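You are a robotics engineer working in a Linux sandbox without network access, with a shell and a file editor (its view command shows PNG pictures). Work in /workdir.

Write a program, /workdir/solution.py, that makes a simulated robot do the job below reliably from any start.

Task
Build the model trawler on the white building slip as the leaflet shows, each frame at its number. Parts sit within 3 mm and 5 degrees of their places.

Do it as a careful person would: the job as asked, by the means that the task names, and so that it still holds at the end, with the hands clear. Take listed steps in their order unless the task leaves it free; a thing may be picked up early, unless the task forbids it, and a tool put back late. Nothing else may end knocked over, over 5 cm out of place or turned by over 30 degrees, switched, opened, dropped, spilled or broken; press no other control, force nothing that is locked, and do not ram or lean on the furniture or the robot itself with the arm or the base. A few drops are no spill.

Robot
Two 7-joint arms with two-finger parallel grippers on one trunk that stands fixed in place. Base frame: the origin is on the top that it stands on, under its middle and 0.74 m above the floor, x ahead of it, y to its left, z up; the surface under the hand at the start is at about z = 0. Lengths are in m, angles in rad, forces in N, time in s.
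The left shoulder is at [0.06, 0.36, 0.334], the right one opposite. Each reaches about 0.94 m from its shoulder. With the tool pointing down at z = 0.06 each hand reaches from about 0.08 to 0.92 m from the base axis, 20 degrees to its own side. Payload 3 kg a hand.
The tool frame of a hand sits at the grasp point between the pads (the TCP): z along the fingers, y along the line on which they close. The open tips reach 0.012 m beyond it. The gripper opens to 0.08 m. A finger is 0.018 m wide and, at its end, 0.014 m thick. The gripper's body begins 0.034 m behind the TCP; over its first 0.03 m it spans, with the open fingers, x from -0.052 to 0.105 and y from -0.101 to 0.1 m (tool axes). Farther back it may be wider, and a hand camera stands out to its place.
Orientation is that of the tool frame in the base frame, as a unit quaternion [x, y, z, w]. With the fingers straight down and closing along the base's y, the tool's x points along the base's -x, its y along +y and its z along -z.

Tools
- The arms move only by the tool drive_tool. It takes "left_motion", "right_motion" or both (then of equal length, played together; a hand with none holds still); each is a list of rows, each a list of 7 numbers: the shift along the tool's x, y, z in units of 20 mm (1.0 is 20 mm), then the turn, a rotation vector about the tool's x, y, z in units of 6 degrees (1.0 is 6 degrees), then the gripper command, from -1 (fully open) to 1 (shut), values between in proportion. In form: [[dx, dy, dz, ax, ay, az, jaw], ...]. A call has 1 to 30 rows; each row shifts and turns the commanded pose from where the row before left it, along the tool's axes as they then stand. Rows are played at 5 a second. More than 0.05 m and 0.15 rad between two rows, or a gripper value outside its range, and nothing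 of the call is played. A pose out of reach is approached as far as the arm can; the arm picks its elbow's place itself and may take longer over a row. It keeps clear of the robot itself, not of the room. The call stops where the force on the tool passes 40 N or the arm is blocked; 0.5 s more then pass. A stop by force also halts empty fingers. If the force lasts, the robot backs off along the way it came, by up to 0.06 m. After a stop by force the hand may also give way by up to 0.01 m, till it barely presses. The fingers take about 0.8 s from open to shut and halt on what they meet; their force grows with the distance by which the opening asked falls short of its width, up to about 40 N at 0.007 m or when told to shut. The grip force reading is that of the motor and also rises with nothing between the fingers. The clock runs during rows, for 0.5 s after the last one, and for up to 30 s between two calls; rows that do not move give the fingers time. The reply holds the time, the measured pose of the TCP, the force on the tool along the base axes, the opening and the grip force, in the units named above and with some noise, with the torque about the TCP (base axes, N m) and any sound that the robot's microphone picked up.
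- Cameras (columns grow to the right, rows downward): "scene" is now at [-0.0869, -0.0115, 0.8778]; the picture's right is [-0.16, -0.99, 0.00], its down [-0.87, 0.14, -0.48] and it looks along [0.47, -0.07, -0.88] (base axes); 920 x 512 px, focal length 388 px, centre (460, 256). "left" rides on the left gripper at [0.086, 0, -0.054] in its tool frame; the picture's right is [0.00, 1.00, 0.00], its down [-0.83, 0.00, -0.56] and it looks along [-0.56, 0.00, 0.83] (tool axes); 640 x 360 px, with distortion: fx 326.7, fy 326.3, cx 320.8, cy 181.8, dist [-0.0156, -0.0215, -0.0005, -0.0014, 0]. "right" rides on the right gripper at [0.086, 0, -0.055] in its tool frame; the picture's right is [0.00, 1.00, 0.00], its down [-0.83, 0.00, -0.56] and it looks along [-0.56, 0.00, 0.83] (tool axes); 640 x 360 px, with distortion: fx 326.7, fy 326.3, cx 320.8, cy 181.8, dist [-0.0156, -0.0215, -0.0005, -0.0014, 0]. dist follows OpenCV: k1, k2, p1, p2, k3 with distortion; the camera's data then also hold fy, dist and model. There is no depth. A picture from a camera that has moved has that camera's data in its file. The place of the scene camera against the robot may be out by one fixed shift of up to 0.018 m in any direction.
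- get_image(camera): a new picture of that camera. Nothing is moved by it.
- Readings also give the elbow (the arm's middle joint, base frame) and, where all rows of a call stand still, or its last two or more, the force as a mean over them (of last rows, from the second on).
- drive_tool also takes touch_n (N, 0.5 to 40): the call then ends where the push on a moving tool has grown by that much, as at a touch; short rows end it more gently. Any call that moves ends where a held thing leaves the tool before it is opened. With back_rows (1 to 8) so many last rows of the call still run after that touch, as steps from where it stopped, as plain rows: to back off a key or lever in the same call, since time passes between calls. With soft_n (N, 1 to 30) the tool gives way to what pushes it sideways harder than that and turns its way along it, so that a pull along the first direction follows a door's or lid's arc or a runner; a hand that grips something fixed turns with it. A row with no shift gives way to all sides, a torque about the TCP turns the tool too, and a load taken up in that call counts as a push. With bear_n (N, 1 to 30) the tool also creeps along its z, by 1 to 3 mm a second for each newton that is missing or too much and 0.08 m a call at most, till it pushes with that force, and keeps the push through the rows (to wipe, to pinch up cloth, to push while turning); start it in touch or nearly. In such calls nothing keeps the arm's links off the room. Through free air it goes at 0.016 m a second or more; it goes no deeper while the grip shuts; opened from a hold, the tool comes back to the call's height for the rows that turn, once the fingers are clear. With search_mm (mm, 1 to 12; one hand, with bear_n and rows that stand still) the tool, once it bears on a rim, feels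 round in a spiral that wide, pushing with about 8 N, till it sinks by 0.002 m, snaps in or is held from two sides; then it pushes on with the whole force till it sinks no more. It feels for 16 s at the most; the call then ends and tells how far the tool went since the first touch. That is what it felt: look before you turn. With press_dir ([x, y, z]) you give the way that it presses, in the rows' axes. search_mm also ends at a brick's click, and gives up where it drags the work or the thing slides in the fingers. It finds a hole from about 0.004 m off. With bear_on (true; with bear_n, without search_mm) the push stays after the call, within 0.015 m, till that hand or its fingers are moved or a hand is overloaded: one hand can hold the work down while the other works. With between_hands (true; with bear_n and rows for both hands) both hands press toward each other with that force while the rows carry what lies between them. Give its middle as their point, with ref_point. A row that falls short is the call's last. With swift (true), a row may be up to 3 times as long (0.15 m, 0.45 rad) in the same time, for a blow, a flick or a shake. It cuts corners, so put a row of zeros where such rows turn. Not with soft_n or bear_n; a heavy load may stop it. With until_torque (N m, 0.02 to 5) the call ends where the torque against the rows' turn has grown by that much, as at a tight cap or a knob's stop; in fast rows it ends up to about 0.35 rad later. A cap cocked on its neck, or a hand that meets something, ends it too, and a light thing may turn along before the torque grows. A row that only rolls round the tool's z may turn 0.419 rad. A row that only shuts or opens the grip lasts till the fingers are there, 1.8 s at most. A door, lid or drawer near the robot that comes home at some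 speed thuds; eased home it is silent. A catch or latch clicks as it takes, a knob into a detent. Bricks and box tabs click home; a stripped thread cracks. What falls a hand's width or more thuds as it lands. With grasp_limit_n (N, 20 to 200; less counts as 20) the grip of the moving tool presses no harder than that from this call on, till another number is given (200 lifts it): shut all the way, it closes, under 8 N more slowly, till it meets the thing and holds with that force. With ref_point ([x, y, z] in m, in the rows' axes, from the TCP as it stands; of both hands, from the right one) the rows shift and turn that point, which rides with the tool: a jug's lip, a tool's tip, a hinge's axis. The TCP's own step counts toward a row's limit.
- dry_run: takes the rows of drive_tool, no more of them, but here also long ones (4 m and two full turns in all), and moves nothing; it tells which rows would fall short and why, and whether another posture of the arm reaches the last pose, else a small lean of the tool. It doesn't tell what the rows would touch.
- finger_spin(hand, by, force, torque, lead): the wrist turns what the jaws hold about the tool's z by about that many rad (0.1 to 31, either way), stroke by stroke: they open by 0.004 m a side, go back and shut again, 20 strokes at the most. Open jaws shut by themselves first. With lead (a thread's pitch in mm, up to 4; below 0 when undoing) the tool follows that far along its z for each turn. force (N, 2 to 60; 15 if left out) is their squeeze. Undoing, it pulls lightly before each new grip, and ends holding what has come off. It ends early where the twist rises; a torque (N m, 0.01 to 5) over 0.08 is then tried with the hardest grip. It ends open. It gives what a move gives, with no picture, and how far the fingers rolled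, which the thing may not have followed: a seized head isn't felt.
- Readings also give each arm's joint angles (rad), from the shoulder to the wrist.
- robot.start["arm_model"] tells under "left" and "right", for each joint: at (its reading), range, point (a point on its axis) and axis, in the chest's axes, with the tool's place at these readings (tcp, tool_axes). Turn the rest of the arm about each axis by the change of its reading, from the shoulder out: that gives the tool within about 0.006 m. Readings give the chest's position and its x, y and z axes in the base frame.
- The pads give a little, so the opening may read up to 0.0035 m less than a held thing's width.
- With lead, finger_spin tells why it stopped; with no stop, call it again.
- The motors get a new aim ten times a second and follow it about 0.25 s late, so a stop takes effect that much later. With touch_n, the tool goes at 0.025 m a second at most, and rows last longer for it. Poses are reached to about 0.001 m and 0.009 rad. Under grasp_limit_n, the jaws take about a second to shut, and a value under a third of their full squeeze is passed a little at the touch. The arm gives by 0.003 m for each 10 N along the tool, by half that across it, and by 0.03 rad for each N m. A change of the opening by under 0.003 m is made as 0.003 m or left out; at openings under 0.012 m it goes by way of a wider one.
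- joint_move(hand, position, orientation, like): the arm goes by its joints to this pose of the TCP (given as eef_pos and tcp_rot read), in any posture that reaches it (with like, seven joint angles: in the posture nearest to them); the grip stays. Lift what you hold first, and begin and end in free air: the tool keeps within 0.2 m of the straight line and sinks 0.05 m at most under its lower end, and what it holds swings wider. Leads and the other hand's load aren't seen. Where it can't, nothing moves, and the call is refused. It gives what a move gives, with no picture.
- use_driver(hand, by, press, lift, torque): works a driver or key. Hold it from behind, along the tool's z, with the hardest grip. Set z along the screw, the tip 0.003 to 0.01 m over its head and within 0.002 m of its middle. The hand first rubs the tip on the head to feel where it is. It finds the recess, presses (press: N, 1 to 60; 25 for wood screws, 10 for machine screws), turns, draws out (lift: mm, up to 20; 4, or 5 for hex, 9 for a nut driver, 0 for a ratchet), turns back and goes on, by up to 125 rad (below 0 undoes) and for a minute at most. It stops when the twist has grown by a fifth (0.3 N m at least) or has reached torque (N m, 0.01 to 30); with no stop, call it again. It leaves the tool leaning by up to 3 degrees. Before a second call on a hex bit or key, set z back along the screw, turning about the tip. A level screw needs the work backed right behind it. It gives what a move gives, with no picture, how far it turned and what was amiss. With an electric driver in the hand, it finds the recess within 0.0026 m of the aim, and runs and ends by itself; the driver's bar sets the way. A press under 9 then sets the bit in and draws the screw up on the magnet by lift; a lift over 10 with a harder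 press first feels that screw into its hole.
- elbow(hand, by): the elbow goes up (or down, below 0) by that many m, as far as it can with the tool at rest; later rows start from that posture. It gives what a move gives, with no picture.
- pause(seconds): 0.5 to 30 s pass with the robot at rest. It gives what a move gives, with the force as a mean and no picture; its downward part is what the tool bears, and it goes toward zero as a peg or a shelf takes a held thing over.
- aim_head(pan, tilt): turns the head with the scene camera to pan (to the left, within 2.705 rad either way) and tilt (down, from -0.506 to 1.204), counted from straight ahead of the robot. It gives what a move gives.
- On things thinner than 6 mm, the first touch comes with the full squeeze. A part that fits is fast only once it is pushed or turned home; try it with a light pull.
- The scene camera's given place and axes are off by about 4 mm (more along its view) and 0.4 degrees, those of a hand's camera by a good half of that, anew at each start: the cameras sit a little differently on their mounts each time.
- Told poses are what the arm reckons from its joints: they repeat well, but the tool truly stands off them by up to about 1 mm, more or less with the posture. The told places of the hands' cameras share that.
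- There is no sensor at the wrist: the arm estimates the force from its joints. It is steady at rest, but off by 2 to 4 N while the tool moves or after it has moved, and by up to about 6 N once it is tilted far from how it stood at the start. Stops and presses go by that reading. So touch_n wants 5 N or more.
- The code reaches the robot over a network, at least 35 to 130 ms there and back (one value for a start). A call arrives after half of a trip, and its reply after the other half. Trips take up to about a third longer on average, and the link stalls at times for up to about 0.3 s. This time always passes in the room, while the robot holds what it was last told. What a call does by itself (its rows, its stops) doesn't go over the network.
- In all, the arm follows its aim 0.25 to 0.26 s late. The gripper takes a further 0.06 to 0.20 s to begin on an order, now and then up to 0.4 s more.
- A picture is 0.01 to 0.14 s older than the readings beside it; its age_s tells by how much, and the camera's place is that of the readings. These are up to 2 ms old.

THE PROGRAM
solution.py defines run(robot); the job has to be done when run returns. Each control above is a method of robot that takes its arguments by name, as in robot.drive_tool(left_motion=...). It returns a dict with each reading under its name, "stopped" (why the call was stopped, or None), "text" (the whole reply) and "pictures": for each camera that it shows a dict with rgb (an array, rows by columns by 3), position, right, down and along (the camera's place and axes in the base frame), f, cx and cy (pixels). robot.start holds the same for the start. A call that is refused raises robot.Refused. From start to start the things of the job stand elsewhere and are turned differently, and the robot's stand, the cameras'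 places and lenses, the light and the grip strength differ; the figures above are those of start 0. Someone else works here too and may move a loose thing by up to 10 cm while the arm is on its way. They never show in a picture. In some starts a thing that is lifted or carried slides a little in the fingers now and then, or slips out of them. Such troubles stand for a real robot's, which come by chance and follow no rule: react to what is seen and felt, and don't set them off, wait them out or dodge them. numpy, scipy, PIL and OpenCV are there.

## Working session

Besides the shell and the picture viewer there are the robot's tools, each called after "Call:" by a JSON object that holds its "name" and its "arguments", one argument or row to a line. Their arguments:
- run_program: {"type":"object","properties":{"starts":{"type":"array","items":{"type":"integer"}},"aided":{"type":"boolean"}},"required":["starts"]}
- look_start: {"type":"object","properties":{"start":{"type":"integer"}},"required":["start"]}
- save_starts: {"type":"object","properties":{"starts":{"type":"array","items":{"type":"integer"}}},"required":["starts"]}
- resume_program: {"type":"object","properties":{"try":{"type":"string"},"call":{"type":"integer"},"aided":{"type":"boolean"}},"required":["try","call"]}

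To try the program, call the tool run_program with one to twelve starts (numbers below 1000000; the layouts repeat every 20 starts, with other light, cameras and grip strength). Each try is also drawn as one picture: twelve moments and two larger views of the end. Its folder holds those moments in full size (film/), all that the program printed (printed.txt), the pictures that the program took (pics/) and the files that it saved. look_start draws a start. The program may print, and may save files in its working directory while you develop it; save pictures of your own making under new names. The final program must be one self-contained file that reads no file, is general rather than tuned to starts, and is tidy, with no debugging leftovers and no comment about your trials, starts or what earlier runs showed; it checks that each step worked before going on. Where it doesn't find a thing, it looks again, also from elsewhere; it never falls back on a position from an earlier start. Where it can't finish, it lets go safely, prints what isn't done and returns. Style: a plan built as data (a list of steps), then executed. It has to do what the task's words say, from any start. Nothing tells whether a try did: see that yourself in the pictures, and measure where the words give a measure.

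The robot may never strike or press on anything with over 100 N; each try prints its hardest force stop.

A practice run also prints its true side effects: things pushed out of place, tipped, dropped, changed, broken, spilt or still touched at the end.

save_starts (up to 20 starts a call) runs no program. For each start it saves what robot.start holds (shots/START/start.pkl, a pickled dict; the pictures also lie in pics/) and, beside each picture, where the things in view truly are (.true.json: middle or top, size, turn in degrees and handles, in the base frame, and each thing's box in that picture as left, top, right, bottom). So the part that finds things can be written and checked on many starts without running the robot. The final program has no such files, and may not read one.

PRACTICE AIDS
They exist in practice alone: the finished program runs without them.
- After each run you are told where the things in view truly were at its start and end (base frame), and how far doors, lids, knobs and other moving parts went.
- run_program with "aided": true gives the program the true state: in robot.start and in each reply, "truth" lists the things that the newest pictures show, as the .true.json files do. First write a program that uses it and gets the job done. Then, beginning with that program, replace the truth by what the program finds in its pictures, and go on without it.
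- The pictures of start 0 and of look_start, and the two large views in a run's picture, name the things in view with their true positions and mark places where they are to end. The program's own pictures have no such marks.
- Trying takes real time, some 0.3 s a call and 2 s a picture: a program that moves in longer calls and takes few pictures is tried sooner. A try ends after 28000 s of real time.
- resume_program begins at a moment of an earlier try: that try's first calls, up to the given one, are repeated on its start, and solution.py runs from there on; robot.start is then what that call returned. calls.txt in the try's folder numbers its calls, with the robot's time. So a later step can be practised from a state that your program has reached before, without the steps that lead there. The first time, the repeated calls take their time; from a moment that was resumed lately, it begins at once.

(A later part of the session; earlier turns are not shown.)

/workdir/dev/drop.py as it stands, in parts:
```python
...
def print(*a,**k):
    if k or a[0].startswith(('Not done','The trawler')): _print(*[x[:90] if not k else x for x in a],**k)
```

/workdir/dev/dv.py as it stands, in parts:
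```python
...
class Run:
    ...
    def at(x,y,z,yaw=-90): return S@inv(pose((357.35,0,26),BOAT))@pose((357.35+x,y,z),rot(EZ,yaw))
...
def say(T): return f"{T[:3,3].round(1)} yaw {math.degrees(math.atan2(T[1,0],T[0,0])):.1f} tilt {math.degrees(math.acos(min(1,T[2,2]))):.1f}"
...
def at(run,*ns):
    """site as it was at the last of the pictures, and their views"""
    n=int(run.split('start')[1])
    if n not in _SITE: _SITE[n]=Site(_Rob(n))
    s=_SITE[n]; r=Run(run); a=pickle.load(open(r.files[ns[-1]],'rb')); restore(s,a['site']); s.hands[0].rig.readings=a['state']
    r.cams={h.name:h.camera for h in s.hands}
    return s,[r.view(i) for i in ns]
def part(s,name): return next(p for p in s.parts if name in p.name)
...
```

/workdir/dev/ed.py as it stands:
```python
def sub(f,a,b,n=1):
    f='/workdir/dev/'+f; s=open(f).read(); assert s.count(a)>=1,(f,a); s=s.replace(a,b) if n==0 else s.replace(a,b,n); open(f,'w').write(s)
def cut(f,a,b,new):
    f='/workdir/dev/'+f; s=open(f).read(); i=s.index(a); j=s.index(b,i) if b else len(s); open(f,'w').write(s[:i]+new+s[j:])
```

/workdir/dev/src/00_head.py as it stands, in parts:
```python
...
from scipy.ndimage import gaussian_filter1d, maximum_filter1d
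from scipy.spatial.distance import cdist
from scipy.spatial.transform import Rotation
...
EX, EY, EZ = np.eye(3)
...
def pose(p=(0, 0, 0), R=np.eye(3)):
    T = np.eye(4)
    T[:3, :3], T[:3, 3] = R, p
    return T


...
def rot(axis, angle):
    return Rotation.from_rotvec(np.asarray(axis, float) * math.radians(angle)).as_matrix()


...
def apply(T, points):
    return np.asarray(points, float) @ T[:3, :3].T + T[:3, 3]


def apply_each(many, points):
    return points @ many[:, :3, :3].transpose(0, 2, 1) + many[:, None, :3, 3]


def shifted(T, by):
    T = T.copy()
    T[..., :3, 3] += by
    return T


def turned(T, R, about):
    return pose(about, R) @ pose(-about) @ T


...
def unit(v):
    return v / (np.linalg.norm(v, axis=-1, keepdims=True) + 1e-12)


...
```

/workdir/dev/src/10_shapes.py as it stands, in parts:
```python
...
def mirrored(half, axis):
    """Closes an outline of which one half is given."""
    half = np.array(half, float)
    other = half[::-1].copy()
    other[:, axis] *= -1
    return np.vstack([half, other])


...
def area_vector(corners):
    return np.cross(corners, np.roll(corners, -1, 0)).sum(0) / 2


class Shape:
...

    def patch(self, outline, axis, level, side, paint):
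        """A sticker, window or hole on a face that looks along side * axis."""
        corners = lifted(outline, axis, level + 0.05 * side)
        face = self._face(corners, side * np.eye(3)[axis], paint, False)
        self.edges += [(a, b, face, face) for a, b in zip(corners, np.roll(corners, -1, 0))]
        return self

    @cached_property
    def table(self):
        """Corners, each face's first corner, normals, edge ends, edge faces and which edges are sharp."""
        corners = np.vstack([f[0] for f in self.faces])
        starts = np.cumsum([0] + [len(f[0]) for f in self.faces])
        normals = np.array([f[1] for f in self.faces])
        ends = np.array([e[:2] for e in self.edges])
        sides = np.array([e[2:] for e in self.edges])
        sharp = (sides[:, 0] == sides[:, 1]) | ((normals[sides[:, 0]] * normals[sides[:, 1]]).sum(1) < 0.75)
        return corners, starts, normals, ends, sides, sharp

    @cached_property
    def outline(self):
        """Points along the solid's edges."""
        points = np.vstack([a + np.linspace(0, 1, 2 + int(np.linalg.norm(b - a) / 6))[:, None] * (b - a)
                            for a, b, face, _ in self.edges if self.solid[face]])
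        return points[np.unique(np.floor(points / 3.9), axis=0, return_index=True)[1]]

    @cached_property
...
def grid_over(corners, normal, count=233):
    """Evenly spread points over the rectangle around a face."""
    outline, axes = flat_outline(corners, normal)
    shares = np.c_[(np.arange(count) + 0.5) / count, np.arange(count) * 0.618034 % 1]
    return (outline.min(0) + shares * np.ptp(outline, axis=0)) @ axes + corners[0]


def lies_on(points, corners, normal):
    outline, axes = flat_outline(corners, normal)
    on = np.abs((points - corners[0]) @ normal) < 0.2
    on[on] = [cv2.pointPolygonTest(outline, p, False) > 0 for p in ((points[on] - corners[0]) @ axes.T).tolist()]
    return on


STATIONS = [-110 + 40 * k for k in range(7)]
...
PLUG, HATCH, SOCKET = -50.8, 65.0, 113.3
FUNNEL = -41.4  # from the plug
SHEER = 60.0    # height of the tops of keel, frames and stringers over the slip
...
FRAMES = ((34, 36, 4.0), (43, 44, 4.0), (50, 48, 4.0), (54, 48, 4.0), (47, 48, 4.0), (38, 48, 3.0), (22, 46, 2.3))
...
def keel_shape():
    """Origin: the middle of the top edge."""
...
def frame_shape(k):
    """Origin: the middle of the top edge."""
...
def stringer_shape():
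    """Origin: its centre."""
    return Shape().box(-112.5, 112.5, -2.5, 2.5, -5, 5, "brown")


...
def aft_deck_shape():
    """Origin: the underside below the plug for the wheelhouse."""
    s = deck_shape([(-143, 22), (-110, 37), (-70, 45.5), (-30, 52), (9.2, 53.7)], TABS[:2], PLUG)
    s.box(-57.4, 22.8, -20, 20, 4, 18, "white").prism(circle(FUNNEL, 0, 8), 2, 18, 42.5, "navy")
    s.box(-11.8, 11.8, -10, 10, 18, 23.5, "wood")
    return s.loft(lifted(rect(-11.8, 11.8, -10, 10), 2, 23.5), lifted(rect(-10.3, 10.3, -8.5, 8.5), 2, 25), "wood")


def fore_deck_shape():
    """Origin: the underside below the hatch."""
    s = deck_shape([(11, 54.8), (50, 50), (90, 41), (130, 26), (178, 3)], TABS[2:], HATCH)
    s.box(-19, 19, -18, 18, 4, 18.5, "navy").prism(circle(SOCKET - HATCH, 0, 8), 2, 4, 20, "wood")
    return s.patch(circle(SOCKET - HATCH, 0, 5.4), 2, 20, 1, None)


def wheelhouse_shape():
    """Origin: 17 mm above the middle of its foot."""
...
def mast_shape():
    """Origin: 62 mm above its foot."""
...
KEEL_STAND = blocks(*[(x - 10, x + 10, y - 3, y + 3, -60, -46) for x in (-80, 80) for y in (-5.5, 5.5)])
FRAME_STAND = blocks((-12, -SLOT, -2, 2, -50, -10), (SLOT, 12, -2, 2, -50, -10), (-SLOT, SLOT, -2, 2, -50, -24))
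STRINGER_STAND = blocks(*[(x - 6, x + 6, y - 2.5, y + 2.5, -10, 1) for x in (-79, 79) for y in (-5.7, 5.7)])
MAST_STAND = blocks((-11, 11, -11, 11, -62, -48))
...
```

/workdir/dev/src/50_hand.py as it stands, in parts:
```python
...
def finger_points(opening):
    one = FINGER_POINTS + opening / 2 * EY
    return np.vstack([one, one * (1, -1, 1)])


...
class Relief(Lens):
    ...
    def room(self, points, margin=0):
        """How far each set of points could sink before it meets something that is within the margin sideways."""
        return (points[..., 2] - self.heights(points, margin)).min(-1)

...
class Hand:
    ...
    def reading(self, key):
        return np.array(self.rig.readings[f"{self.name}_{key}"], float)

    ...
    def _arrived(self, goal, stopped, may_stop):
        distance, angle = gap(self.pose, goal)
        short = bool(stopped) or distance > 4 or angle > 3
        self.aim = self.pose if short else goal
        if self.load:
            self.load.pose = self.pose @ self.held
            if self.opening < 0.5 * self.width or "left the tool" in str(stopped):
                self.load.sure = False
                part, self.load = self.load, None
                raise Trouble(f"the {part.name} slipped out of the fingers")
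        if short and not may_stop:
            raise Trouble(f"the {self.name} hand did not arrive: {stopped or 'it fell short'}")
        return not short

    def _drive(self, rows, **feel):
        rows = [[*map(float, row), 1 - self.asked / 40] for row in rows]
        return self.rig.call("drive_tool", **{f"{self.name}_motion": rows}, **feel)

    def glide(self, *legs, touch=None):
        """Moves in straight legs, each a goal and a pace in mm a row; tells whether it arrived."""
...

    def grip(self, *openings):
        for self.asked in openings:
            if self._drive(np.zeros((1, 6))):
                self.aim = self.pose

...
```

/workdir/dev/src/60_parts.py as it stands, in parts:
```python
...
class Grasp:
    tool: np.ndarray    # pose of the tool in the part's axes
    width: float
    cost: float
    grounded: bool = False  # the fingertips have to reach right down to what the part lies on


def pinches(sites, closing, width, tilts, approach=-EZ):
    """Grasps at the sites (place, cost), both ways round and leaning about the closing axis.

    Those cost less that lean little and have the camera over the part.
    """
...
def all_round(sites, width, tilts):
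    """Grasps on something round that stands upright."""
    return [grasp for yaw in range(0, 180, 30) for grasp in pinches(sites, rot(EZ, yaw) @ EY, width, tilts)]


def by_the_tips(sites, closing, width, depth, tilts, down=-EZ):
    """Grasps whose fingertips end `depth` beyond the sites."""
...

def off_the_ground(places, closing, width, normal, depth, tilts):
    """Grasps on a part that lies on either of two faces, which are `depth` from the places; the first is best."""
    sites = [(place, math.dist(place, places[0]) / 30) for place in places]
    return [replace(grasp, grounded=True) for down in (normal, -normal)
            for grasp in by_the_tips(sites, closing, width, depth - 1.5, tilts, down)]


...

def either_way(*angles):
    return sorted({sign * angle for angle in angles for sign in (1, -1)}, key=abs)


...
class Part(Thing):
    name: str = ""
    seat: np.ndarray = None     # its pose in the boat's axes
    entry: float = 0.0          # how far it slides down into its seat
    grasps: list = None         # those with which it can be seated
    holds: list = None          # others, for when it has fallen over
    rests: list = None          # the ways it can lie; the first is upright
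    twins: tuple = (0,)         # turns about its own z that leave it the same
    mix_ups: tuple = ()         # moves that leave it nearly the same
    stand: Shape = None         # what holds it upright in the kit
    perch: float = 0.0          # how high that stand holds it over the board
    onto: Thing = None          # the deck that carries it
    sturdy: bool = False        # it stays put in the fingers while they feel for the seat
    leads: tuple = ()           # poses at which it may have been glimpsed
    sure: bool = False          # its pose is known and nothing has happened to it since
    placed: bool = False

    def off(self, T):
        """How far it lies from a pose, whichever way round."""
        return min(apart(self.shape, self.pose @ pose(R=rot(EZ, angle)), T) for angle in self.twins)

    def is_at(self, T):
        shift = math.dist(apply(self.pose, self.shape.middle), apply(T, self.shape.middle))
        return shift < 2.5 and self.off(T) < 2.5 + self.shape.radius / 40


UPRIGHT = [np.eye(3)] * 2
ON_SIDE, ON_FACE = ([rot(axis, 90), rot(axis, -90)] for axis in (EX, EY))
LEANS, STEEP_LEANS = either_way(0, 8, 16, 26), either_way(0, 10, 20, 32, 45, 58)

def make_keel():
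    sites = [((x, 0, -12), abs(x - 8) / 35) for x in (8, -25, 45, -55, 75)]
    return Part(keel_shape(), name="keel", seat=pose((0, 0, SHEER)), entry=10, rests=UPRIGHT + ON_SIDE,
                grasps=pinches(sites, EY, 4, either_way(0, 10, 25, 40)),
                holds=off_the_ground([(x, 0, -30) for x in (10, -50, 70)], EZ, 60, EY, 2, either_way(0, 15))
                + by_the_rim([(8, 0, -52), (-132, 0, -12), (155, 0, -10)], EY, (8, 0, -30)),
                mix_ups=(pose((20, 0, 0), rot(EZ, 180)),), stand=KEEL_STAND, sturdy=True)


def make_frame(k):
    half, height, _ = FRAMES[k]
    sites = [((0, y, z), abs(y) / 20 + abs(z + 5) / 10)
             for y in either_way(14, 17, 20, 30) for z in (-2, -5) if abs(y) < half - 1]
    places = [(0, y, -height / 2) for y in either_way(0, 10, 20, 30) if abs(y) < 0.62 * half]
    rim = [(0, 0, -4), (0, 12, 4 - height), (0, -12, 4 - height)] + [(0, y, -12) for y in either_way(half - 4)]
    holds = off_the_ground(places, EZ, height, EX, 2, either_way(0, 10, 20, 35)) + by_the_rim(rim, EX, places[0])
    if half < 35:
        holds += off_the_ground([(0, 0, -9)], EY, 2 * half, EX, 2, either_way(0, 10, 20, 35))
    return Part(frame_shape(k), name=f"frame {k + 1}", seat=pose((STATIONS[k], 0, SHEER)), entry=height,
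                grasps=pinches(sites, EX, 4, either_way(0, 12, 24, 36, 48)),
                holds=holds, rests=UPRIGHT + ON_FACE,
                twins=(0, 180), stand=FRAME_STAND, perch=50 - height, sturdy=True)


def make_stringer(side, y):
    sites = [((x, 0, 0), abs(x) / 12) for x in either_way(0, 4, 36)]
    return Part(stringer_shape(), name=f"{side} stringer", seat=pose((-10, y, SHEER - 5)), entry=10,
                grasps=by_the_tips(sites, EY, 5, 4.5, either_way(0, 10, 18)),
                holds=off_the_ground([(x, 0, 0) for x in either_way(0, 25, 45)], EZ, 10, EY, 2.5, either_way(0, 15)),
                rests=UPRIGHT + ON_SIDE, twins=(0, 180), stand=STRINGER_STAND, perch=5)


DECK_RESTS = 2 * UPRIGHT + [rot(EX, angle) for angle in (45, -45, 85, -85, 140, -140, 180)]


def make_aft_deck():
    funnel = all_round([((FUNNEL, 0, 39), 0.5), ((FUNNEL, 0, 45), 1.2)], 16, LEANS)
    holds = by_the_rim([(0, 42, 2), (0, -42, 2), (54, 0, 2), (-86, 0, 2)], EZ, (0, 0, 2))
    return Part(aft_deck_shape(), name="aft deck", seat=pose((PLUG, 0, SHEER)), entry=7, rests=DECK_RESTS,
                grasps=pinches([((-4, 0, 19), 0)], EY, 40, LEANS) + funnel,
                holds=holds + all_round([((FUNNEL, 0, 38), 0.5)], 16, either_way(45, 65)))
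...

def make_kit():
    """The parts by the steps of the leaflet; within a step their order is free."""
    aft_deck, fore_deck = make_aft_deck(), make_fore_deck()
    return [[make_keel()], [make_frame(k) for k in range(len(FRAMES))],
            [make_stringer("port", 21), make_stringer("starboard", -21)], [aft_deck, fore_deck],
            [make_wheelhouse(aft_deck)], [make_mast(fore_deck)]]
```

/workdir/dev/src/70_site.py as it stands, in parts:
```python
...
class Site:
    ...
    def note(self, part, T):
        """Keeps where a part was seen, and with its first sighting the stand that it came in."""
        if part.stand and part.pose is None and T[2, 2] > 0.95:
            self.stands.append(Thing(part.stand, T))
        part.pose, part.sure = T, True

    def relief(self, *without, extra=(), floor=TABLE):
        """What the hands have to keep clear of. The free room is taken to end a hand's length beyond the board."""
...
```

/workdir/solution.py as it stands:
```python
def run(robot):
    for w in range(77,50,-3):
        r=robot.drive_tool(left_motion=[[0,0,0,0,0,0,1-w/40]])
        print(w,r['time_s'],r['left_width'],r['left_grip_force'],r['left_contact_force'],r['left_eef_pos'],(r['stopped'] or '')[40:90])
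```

View /workdir/dev/a.png

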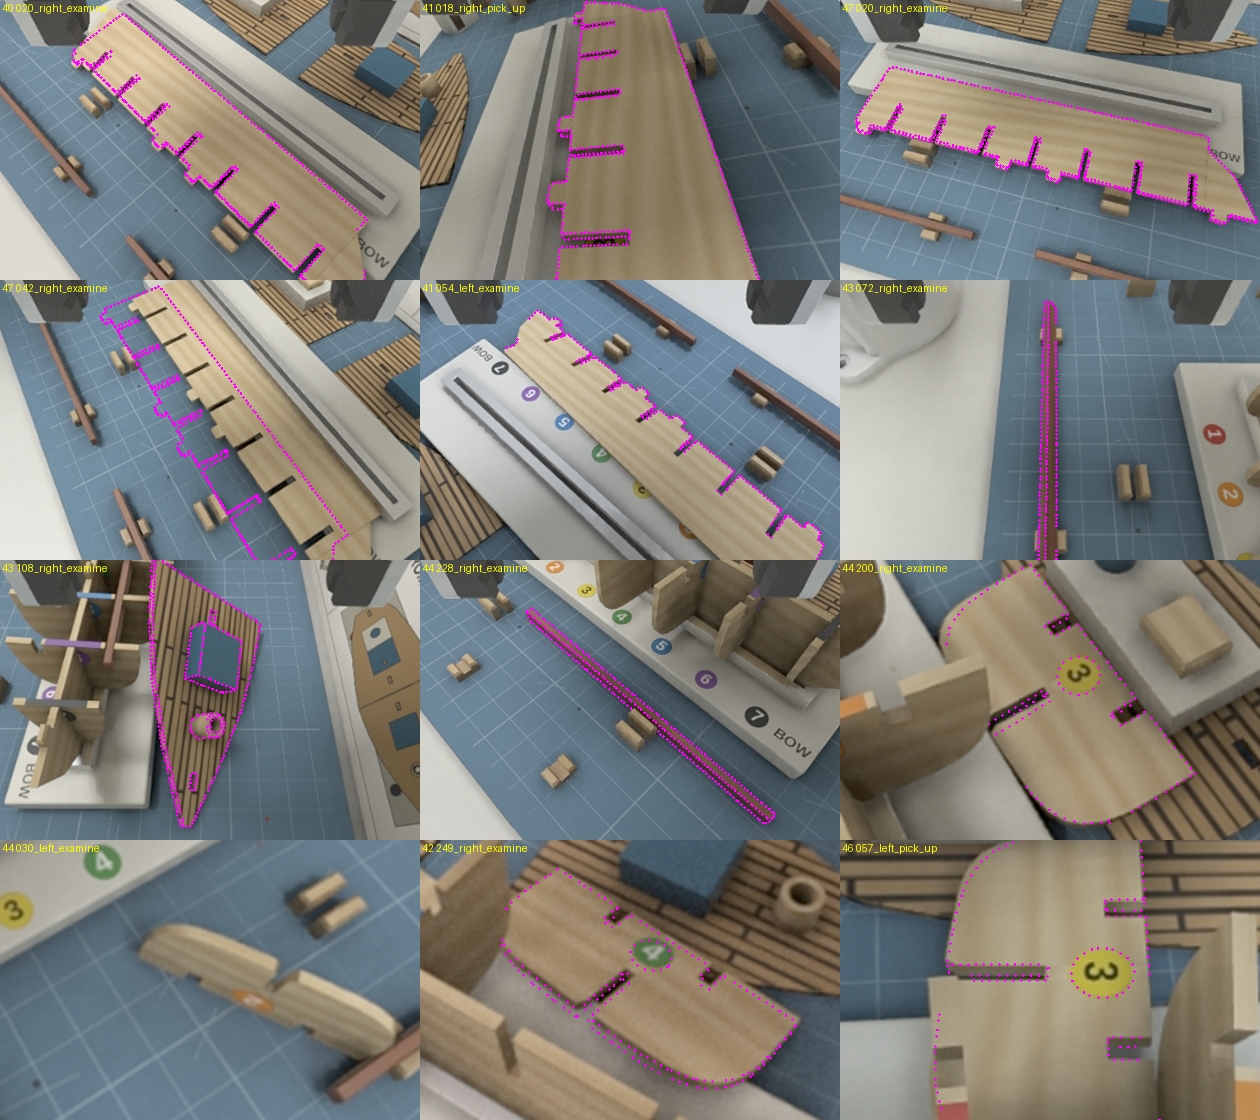

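```bash
cd /workdir/dev && export OMP_NUM_THREADS=1 OPENBLAS_NUM_THREADS=1 && grep "^#\(289\|294\|304\|312\|399\|407\) " ../runs/016_start43/log.txt | grep "IDENT\|PLAN\|TRUE\|FIT" | sed 's/  */ /g' | cut -c1-200; python3 - <<'E'
from dv import *
s,vs=at('016_start43',71,72); p=part(s,'starboard'); print(say(p.pose),[say(t.pose) for t in s.stands if t.shape is p.stand])
for name,snap in (('starboard',72),('fore',108)):
    s,vs=at('016_start43',snap); p=part(s,name); print(say(p.pose))
    r=s.relief(); gs=p.grasps
    tools=p.pose@np.array([g.tool for g in gs])
    print('body',r.room(apply_each(tools,BODY_POINTS),2).round(0))
    print('fing',np.array([r.room(apply(t,finger_points(g.width+8)),0) for t,g in zip(tools,gs)]).round(1))
E
```

```text
#289 t544 SNAP 64 left confirm TRUE port stringer d[-0. 0.9 -0.6] yaw -90.0 tilt 2 TRUE keel d[-0.5 0.5 0.2] yaw -90.0 tilt 0
#289 t544 FIT slip s0.85 m0.90 n579 d [ 0.26 -0.32 -0. 0. -0.02 0.07] [356.6 99.9 26.1] yaw -89.7 tilt 0.1
#289 t544 FIT hull s0.56 m0.84 n1400 d [ 0.01 -0.18 0.18 0.86 -0.02 -0. ] [356.5 99.9 26.3] yaw -89.7 tilt 1.1
#289 t544 FIT port stringer s0.59 m0.86 n542 d [ 0.61 0.08 1.63 0.45 -0.94 0.1 ] [379. 110.1 82.5] yaw 0.1 tilt 1.0
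#289 t544 PLAN starboard stringer [217. 224.9 20.1] yaw 89.8 tilt 0.0 right at [0. 0. 8.] x [-1. 0. 0.] z [ 0. 0. -1.] cost 0.00 open 31.0
#294 t554 SNAP 65 right pick_up TRUE starboard stringer d[-1. 0.1 -0.1] yaw -90.0 tilt 47 TRUE keel d[-0.2 0.6 0.2] yaw -90.0 tilt 0
#294 t554 FIT starboard stringer s0.30 m0.99 n218 d [-3.44 -0.05 0. -0. -0.01 0.32] [213.6 224.9 20.1] yaw 0.3 tilt 0.0
#304 t567 SNAP 69 right examine TRUE starboard stringer d[-1. 0.1 -0.1] yaw -90.0 tilt 47 TRUE keel d[-0.4 0.2 0.3] yaw -90.0 tilt 0
#304 t567 IDENT starboard stringer 1.0s s0.79 m0.99 n455 [215.4 224.9 18.8] yaw -89.9 tilt 38.0 | s0.78 m0.99 n455 [215.4 224.8 18.8] yaw -89.9 tilt 38.0 | s0.58 m0.99 n364 [215.2 223.8 18. ] yaw 90.1
#312 t579 SNAP 73 right examine TRUE starboard stringer d[0.6 0.1 1.2] yaw -90.0 tilt 47 TRUE keel d[-0.3 0.3 0.3] yaw -90.0 tilt 0
#312 t579 IDENT starboard stringer 1.1s s0.79 m0.99 n458 [215.7 224.8 19.4] yaw -89.9 tilt 37.7 | s0.78 m0.99 n458 [215.7 224.9 19.4] yaw -89.9 tilt 37.9 | s0.78 m0.99 n459 [215.7 224.8 19.4] yaw 90.1
#399 t725 SNAP 105 right examine TRUE fore deck d[ 59.8 -5.2 -94.4] yaw -96.0 tilt 46 TRUE keel d[-0.3 0.5 -0.4] yaw -90.0 tilt 4
#399 t725 IDENT fore deck 1.7s s0.74 m0.97 n786 [437.7 27.8 43.8] yaw -96.2 tilt 46.9 | s0.74 m0.97 n785 [437.7 27.8 43.9] yaw -96.1 tilt 46.8 | s0.73 m0.97 n783 [437.7 27.8 43.8] yaw -96.2 tilt 46.8
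#407 t739 SNAP 109 right examine TRUE fore deck d[ 0.5 0.1 -0.2] yaw -96.0 tilt 46 TRUE keel d[-0.2 0.3 -0.4] yaw -90.0 tilt 4
#407 t739 IDENT fore deck 1.5s s0.76 m0.94 n684 [437.7 27.9 43.5] yaw -96.1 tilt 47.0 | s0.76 m0.94 n685 [437.8 28. 43.3] yaw -96.2 tilt 47.0 | s0.74 m0.94 n681 [437.6 27.9 43.4] yaw -96.0 tilt 47.2
[215.4 224.9  18.8] yaw -89.9 tilt 142.0 ['[216.5 -45.7  19.9] yaw 90.0 tilt 0.1', '[217.  224.9  20.1] yaw 89.8 tilt 0.0']
[215.4 224.9  18.8] yaw -89.9 tilt 142.0
body [-217. -217. -217. -217. -208. -208. -204. -204. -251. -251. -217. -217. -217. -217. -251. -251. -204. -204. -208. -208. -217. -217. -217. -217. -208. -208. -204. -204.
 -251. -251. -224. -224. -217. -217. -208. -208. -251. -251. -251. -251. -217. -217. -217. -217. -204. -204. -188. -188. -204. -204.]
fing [-58.4 -58.4 -58.8 -58.8 -58.7 -58.7 -59.  -59.  -59.  -59.  -58.4 -58.4 -58.7 -58.7 -58.7 -58.7 -59.  -59.  -59.  -59.  -58.4 -58.4 -58.7 -58.7 -58.8 -58.8 -59.1 -59.1
 -59.  -59.  -58.4 -58.4 -58.7 -58.7 -58.7 -58.7 -59.1 -59.1 -59.1 -59.1 -58.3 -58.3 -58.7 -58.7 -58.7 -58.7 -59.  -59.  -59.  -59. ]
[437.7  27.8  43.8] yaw -96.2 tilt 46.9
body [ -38.  -36.  -39.  -38.  -39.  -36.  -39.  -38.  -36.  -39.  -38.  -39.  -36.  -39.  -40.  -38.  -41.  -40.  -41.  -38.  -41.  -40.  -38.  -41.  -40.  -41.  -38.  -41.
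  -39.  -21.  -49.  -80.   -1. -129.   22.   15.   36.  -36.  -80.   37. -129.   29.]
fing [-18.1 -19.5 -19.6 -20.4 -20.8 -21.9 -21.8 -18.1 -19.5 -19.6 -20.4 -20.8 -21.9 -21.8 -13.6 -15.5 -15.4 -16.3 -16.2 -17.3 -17.7 -13.6 -15.5 -15.4 -16.3 -16.2 -17.3 -17.7
 -15.1 -16.5 -16.  -17.2 -17.4 -18.5 -19.  -15.1 -16.5 -16.  -17.2 -17.4 -18.5 -19. ]
```

```bash
cd /workdir/dev && export OMP_NUM_THREADS=1 OPENBLAS_NUM_THREADS=1 && cp -r src src_old3 && python3 - <<'E'
from ed import *
sub('src/00_head.py','from scipy.spatial.distance','from scipy.optimize import linprog\nfrom scipy.spatial.distance')
sub('src/10_shapes.py','''    @cached_property
    def middle(self):''','''    @cached_property
    def skin(self):
        """Points along the solid's edges and over its faces."""
        points = [self.outline]
        for corners, normal, _ in itertools.compress(self.faces, self.solid):
            grid = grid_over(corners, normal, 1 + int(np.linalg.norm(area_vector(corners)) / 50))
            points.append(grid[lies_on(grid, corners, normal)])
        return np.vstack(points)

    @cached_property
    def middle(self):''')
# ---- hand
sub('src/50_hand.py','''    def grip(self, *openings):''','''    def slide(self, shift):
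        """Moves sideways while bearing down lightly."""
        count = math.ceil(np.linalg.norm(shift) / 4)
        rows = [np.r_[shift @ self.aim[:3, :3] / 20 / count, 0, 0, 0]] * count
        stopped = self._drive(rows, bear_n=6, press_dir=(-self.aim[2, :3]).tolist())
        self._arrived(self.pose, stopped, True)

    def squeeze(self, width):
        """Shuts the fingers on a thing in small steps, and gives way where they meet something fixed."""
        at_rest = self.reading("contact_force")
        while self.asked > max(width - 12, 0):
            self.grip(self.asked - 3.5 if self.asked > 6.5 else 0)
            push = self.reading("contact_force") - at_rest
            if np.linalg.norm(push) > 6:
                self.glide((shifted(self.aim, 1.2 * unit(push)), 1))

    def grip(self, *openings):''')
sub('src/50_hand.py','if self.opening < 0.5 * self.width or','if self.opening < self.asked + 1.5 or')
# ---- parts
sub('src/60_parts.py','''    grounded: bool = False  # the fingertips have to reach right down to what the part lies on
''','''    grounded: bool = False      # the fingertips have to reach right down to what the part lies on
    askew: np.ndarray = None    # the tool's pose before the fingers shut, if the part then has to turn into line

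    @property
    def approach(self):
        return self.tool if self.askew is None else self.askew
''')
cut('src/60_parts.py','def off_the_ground','def either_way','''def lines(points, *crossings):
    """Lines through a part along which the fingers can shut: a point, a direction and the part's width there."""
    return [(np.array(point, float), axis, width) for point in points for axis, width in crossings]


def diameters(width):
    return [(rot(EZ, yaw) @ EY, width) for yaw in range(0, 180, 30)]


# How far the fingertips reach beyond a line, and the cost of that.
DEPTHS = ((0.5, 0.8), (3.4, 0.3), (8, 0))
# By what share of its slope a line is taken more level than it lies, and by what angle it is taken from aside.
SKEWS = ((0.5, 0), (0.75, 0), (1, 0), (0, 18), (0, -18), (0.8, 18), (0.8, -18))


def holds(part, up, skews=((0, 0),), depths=DEPTHS, tilts=(0, 12, 25, 40, 55)):
    """Grasps from above along the lines of a part that lies with the given direction up."""
    grasps = []
    for (point, axis, width), (share, yaw), (depth, cost) in itertools.product(part.lines, skews, depths):
        slope = math.degrees(math.asin(np.clip(axis @ up, -1, 1)))
        roll, level = -share * slope, unit(np.cross(axis, up))
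        if abs(slope + roll) > 50 or abs(roll) > 36 or share and abs(roll) < 4:
            continue
        down = np.cross(axis, level)
        cost += np.linalg.norm(point - part.shape.balance) / 40 + abs(slope + roll) / 30 + math.hypot(roll, yaw) / 10
        reach = depth + width / 2 * math.sin(math.radians(abs(roll)))
        skew = turned(np.eye(4), rot(down, yaw) @ rot(level, roll), point)
        grasps += [replace(grasp, grounded=depth < 1, askew=skew @ grasp.tool)
                   for grasp in by_the_tips([(point, cost)], axis, width, reach, either_way(*tilts), down)]
    return grasps


''')
sub('src/60_parts.py','''    holds: list = None          # others, for when it has fallen over
''','''    lines: list = None          # where else it can be held, for when it has fallen over
''')
sub('src/60_parts.py','''    mix_ups: tuple = ()''','''    reversible: bool = False    # it is the same upside down
    mix_ups: tuple = ()''')
cut('src/60_parts.py','def make_keel','def make_kit','''def make_keel():
    sites = [((x, 0, -12), abs(x - 8) / 35) for x in (8, -25, 45, -55, 75)]
    return Part(keel_shape(), name="keel", seat=pose((0, 0, SHEER)), entry=10, rests=UPRIGHT + ON_SIDE,
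                grasps=pinches(sites, EY, 4, either_way(0, 10, 25, 40)),
                lines=lines([(x, 0, -30) for x in (-112, -90, -50, -28, 10, 50, 70, 110, 128)], (EZ, 60))
                + lines([(x, 0, z) for x in (-128, -50, 10, 70, 130) for z in (-6, -54)], (EY, 4)),
                mix_ups=(pose((20, 0, 0), rot(EZ, 180)),), stand=KEEL_STAND, sturdy=True)


def make_frame(k):
    half, height, power = FRAMES[k]
    sites = [((0, y, z), abs(y) / 20 + abs(z + 5) / 10)
             for y in either_way(14, 17, 20, 30) for z in (-2, -5) if abs(y) < half - 1]
    parallel = [(0, y, -height / 2) for y in either_way(0, 4, 10, 20, 30) if abs(y / half) ** power < 0.025 * power]
    rim = [(0, y, z) for y, z in mirrored([(6, -5), (half - 5, -5), (half - 8, -height / 2), (8, 7 - height)], 0)]
    return Part(frame_shape(k), name=f"frame {k + 1}", seat=pose((STATIONS[k], 0, SHEER)), entry=height,
                grasps=pinches(sites, EX, 4, either_way(0, 12, 24, 36, 48)),
                lines=lines(parallel, (EZ, height)) + lines(rim, (EX, 4)) + lines([(0, 0, -9)], (EY, 2 * half)),
                rests=UPRIGHT + 2 * ON_FACE + [rot(EY, 180)] + [rot(EY, tilt) @ rot(EX, turn)
                                                                for tilt in (50, -50) for turn in range(0, 360, 90)],
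                twins=(0, 180), stand=FRAME_STAND, perch=50 - height, sturdy=True)


def make_stringer(side, y):
    sites = [((x, 0, 0), abs(x) / 12) for x in either_way(0, 4, 36)]
    return Part(stringer_shape(), name=f"{side} stringer", seat=pose((-10, y, SHEER - 5)), entry=10,
                grasps=by_the_tips(sites, EY, 5, 4.5, either_way(0, 10, 18)),
                lines=lines([(x, 0, 0) for x in either_way(0, 25, 45, 75, 102)], (EY, 5), (EZ, 10)),
                rests=UPRIGHT + ON_SIDE, twins=(0, 180), reversible=True, stand=STRINGER_STAND, perch=5)


DECK_RESTS = 2 * UPRIGHT + [rot(EX, angle) for angle in (45, -45, 85, -85, 140, -140, 180)]


def make_aft_deck():
    funnel = all_round([((FUNNEL, 0, 39), 0.5), ((FUNNEL, 0, 45), 1.2)], 16, LEANS)
    rim = [(x, y, 2) for x, y in mirrored([(-86, 10), (-50, 32), (0, 42), (53, 46), (54, 15)], 1)]
    return Part(aft_deck_shape(), name="aft deck", seat=pose((PLUG, 0, SHEER)), entry=7, rests=DECK_RESTS,
                grasps=pinches([((-4, 0, 19), 0)], EY, 40, LEANS) + funnel,
                lines=lines(rim, (EZ, 4)) + lines([(-4, 0, 14)], (EY, 40)) + lines([(-74, 0, 2)], (EY, 67))
                + lines([(FUNNEL, 0, 34)], *diameters(16)))


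def make_fore_deck():
    rim = [(x, y, 2) for x, y in mirrored([(-48, 15), (-48, 47), (0, 40), (50, 25), (95, 4)], 1)]
    return Part(fore_deck_shape(), name="fore deck", seat=pose((HATCH, 0, SHEER)), entry=7, rests=DECK_RESTS,
                grasps=pinches([((6, 0, 19), 0), ((6, 0, 22), 0.3)], EY, 36, LEANS)
                + pinches([((0, 0, 21), 0.3)], EX, 38, LEANS),
                lines=lines(rim, (EZ, 4)) + lines([(0, 0, 15)], (EY, 36)) + lines([(55, 0, 2)], (EY, 66))
                + lines([(0, y, 15) for y in either_way(0, 10)], (EX, 38))
                + lines([(SOCKET - HATCH, 0, 16)], *diameters(16)))


def make_wheelhouse(deck):
    sites = [((0, 0, 14), 0), ((0, 0, 18), 0.6), ((0, 0, 21.2), 2)]
    sites += [((x, y, 14), 0.8) for x, y in ((8, 0), (-8, 0), (0, 8), (0, -8))]
    return Part(wheelhouse_shape(), name="wheelhouse", seat=pose((PLUG, 0, SHEER + 35)), entry=7,
                grasps=pinches([s for s in sites if not s[0][1]], EY, 40, STEEP_LEANS)
                + pinches([s for s in sites if not s[0][0]], EX, 42, STEEP_LEANS),
                lines=lines([(x, 0, -7) for x in either_way(0, 9)], (EY, 36))
                + lines([(0, y, -7) for y in either_way(0, 9)], (EX, 36)) + lines([(0, 0, 14)], (EY, 40), (EX, 42))
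                + lines([(-14, 0, -1), (0, 14, -1), (0, -14, -1)], (EZ, 33)),
                rests=2 * UPRIGHT + [rot(a, t) for a in (EX, EY) for t in (86, -86)] + [rot(EY, 171)],
                mix_ups=tuple(pose(R=rot(EZ, angle)) for angle in (90, 180, 270)), onto=deck)


def make_mast(deck):
    return Part(mast_shape(), name="mast", seat=pose((SOCKET, 0, SHEER + 66)), entry=16, rests=UPRIGHT + ON_SIDE,
                grasps=all_round([((0, 0, -1), 0), ((0, 0, 8), 1.2)], 9, STEEP_LEANS),
                lines=lines([(0, 0, -36), (0, 0, -26)], *diameters(10))
                + lines([(0, 0, -56), (0, 0, 8)], *diameters(9)),
                twins=tuple(range(0, 360, 30)), stand=MAST_STAND, onto=deck)


''')
sub('src/60_parts.py','''    return [grasp for yaw in range(0, 180, 30) for grasp in pinches(sites, rot(EZ, yaw) @ EY, width, tilts)]''','''    return [grasp for axis, _ in diameters(width) for grasp in pinches(sites, axis, width, tilts)]''')
sub('src/70_site.py','''        if part.stand and part.pose is None and T[2, 2] > 0.95:''','''        if part.reversible and T[2, 2] < 0:
            T = T @ pose(R=rot(EX, 180))
        if part.stand and part.pose is None and T[2, 2] > 0.95:''')
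E
sed -n 1,60p src/30_search.py | head -30; sed -n 290,322p src/20_vision.py
```

```text
# ------------------------------------------------------------------ search

def discord(view, layers, bare):
    """How badly each pixel agrees with a rendering; `bare` is that figure where the rendering shows nothing."""
    _, paints, faces = layers
    known = np.where(paints == UNKNOWN, 0, np.take_along_axis(view.misfit, paints[None].astype(np.intp), 0)[0])
    return np.where(faces > 0, known, bare).astype(np.float32)


def gain(thing, views, scene):
    """How much better the pixels that the thing covers are explained with it than without it."""
    total, count = 0.0, 1
    for view in views:
        without = view.render(scene)
        layers = view.render([thing], without)
        covered = layers[2] > without[2].max()
        before, after = (np.minimum(discord(view, x, view.misfit[PAINT_NO["white"]]), 5) for x in (without, layers))
        total += (before - after)[covered].sum()
        count += covered.sum()
    return total / count


class Evidence:
    """How much better than the known scene each of a shape's paints explains the pixels of one view."""

    def __init__(self, view, shape, scene):
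        self.view, self.shape = view, shape
        layers = view.render(scene)
        self.nearness = layers[0]
        paints, self.layer = np.unique(shape.dabs[2], return_inverse=True)
    spread = np.maximum(np.asarray(spread, float), 1e-3)
    unders = [view.render(scene) for view in views]
    x, result = np.zeros(6), Fit(frame)

    def moved():
        return [Thing(t.shape, frame @ nudge(x) @ inv(frame) @ t.pose) for t in things]

    for reach in reaches:
        pivot = pose(apply(frame, x[:3]), frame[:3, :3])
        seen = [(view, edge_evidence(view, moved(), under, reach)) for view, under in zip(views, unders)]
        seen = [(view.jacobian(e[0], e[1], pivot), e[2], e[3]) for view, e in seen if e]
        if not seen:
            return Fit(frame)
        x, support = best_shift(*(np.concatenate(column) for column in zip(*seen)), x, spread)
        result = Fit(frame @ nudge(x), x, support, points=sum(len(J) for J, _, _ in seen))
    result.match = paint_match(views, unders, moved())
    return result


def calibrate(camera, views, slip, scene):
    """Finds the camera's true place on its mount from views of the slip; returns the slip's pose for that hand."""
    spread = np.array([3, 3, 3, 0.3, 0.3, 0.3, 6, 6, 0.5, 0.15, 0.1, 1.5])
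    start, x = slip.pose, np.zeros(12)
    for reach in (16, 8, 4, 3):
        camera.offset, here = nudge(x[:6]), Thing(slip.shape, start @ nudge(x[6:]))
        seen = [(view, edge_evidence(view, [here], view.render(scene), reach)) for view in views]
        seen = [(np.c_[-view.jacobian(e[0], e[1], view.pose), view.jacobian(e[0], e[1], here.pose)], e[2], e[3])
                for view, e in seen if e]
        x, support = best_shift(*(np.concatenate(column) for column in zip(*seen)), x, spread)
    camera.offset = nudge(x[:6])
    return start @ nudge(x[6:]), support
```

```bash
cd /workdir/dev && grep "^#\(12[5-9]\|13[0-9]\|14[0-9]\) " ../runs/016_start41/log.txt | grep -v "RELAY\| j " | sed 's/  */ /g' | cut -c1-150 | tail -36
```

```text
#125 t250 LOAD 2 s0.59 m0.99 n554 merit 0.58 off 8.9 d [ 1.02 1.25 -1.86] [-0.31 -2.36 -0.8 ]
#125 t250 MEASURE_LOAD True
#126 t252 grip (24.0,) 24.2 0.1 F [-0.6 1. 2. ]
#127 t256 dT l [410.4 3.2 264.5] err [0.6 0.4 0.3] [ 0.1 -0. 0.1] F [-0.3 1.6 0.3] w24.2 
#128 t257 grip (0,) 4.0 29.9 F [-0.6 2.6 0.6]
#129 t258 grip (72,) 72.2 0.0 F [ 0.2 -1.6 -0.2]
#130 t260 d r [335.4 -32.8 329.7] err [ 0.2 0.1 -0.7] [-0. 0.3 -0.3] F [ 1.9 -1.2 -0.6] w72.2 
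#130 t260 PLAN_PUT 44.0
#133 t266 SNAP 41 left seat TRUE keel d[-0.4 0.1 1. ] yaw -90.0 tilt 0
#133 t266 LOAD 1 s0.69 m0.99 n233 merit 0.68 off 2.1 d [0.52 0.39 0.9 ] [0.02 0.26 0.29]
#133 t266 LOAD 1 s0.86 m0.99 n225 merit 0.85 off 3.7 d [0.5 1.37 1.42] [0.01 0.73 0.28]
#133 t266 SITS_AS_GRIPPED False
#133 t266 >> inspect_load
#136 t271 grip (80.0,) 80.0 0.1 F [ 0. -2.1 0.6]
#137 t271 SNAP 42 right inspect_load TRUE keel d[-0.4 0.1 1. ] yaw -90.0 tilt 0
#138 t271 SNAP 43 left inspect_load TRUE keel d[-0.4 0.1 1. ] yaw -90.0 tilt 0
#138 t271 FIT hull s0.13 m0.22 n1400 d [-0. 0.05 -0. 0. -0. -0. ] [357.3 -0.3 25.8] yaw -90.0 tilt 0.1
#138 t271 FIT hull s0.35 m0.23 n1400 d [-0.63 2.47 0.02 0. -0. -0.02] [359.7 0.3 25.8] yaw -90.0 tilt 0.1
#138 t271 LOAD 2 s0.68 m0.98 n505 merit 0.67 off 2.2 d [ 0.73 -1.51 0.34] [-0.11 0.2 0.19]
#138 t271 LOAD 2 s0.69 m0.98 n520 merit 0.68 off 2.4 d [ 0.43 -1.76 0.04] [0.31 0.16 0.38]
#138 t271 MEASURE_LOAD True
#138 t271 PLAN_PUT 44.0
#142 t277 SNAP 44 left seat TRUE keel d[-0.6 -0.3 1.1] yaw -90.0 tilt 0
#142 t277 FIT slip s0.07 m0.14 n376 d [ 0. 0.28 0. -0. 0. -0.01] [357.5 -0.3 25.8] yaw -90.0 tilt 0.1
#143 t280 dT l [357.3 -8.8 89.5] err [ 0.1 0. -0.5] [0.2 0.3 0.1] F [ 0.6 -0.5 1.4] w4.0 
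#144 t281 dT l [357.3 -8.8 73. ] err [ 0.4 -0.5 0.9] [-0. 0.2 0.1] F [0. 0.9 5.7] w4.0 
#144 t281 INSERT True
#144 t281 >> let_go
#145 t282 d l [357.3 -9.3 74.8] err [ 0.3 0.1 -0. ] [0.2 0.2 0.1] F [0.7 0.5 0.7] w4.0 
#146 t284 grip (np.float64(44.0),) 44.0 0.1 F [0.6 0.5 0.7]
#147 t285 d l [357.3 -9.3 109.8] err [-0.2 0.2 -0. ] [0.2 0.1 0.1] F [ 0. 0.3 -1.3] w44.0 
#148 t285 SNAP 45 left seat TRUE keel d[-38.3 -0.1 -37.3] yaw -90.0 tilt 104
#148 t285 FIT slip s0.03 m0.09 n441 d [-0. 0.04 0. -0. -0. -0. ] [357.3 -0.3 25.8] yaw -90.0 tilt 0.1
#148 t285 FIT keel s0.19 m0.63 n264 d [-0. -0.19 -0.01 4.9 -0. -0.04] [357.1 -0.3 25.8] yaw -90.1 tilt 4.8
#148 t285 FIT keel s0.08 m0.28 n203 d [-1.38 0.38 -0.17 -0.5 -1.01 -0.41] [355.9 -17.5 59.1] yaw -0.4 tilt 1.1
#148 t285 IS_SEATED False
```

```bash
cd /workdir; ls; cd dev; ls; wc -l src/*.py src_old3/*.py; cat build.sh
```

```text
dev
m_scene.png
pics
runs
shots
solution.py
start0
v1.png
v2.png
a.png
b.png
b1.py
b2.py
b3.py
build.sh
c.png
cal_004_start0.pk
cal_006_start3.pk
cal_007_start1.pk
cal_009_start13.pk
cal_009_start15.pk
cal_009_start2.pk
cal_009_start5.pk
cal_009_start7.pk
cal_009_start9.pk
debug.py
drop.py
dv.py
e1.py
e2.py
e3.py
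e4.py
e5.py
e6.py
e7.py
e8.py
ed.py
fake.py
kin0.py
lg.py
mlib.py
mont.py
o1
obs.pkl
q.py
src
src_old1
src_old2
src_old3
t1.py
t2.py
t3.py
t4.py
t5.py
tints.pk
tr.py
u1.py
u10.py
u11.py
u12.py
u13.py
u2.py
u3.py
u4.py
u5.py
u6.py
u7.py
u8.py
u9.py
vis0.py
w1.py
w2.py
w3.py
w4.py
w5.py
wh3.pk
x1.py
xlib.py
y1.py
y2.py
y3.py
y4.py
y5.py
z1.py
   106 src/00_head.py
   312 src/10_shapes.py
   322 src/20_vision.py
   180 src/30_search.py
    64 src/40_arm.py
   270 src/50_hand.py
   194 src/60_parts.py
   253 src/70_site.py
   159 src/75_choice.py
   271 src/80_work.py
    51 src/90_plan.py
   105 src_old3/00_head.py
   303 src_old3/10_shapes.py
   322 src_old3/20_vision.py
   180 src_old3/30_search.py
    64 src_old3/40_arm.py
   254 src_old3/50_hand.py
   173 src_old3/60_parts.py
   251 src_old3/70_site.py
   159 src_old3/75_choice.py
   271 src_old3/80_work.py
    51 src_old3/90_plan.py
  4315 total
#!/bin/bash
# build.sh [final]
cd /workdir/dev
if [ "$1" = final ]; then cat src/*.py > ../solution.py; else (cat src/*.py debug.py; echo '_hook()'; [ -n "$1" ] && cat $1) > ../solution.py; fi
python3 -c "compile(open('/workdir/solution.py').read(),'s','exec')"; wc -l ../solution.py
```

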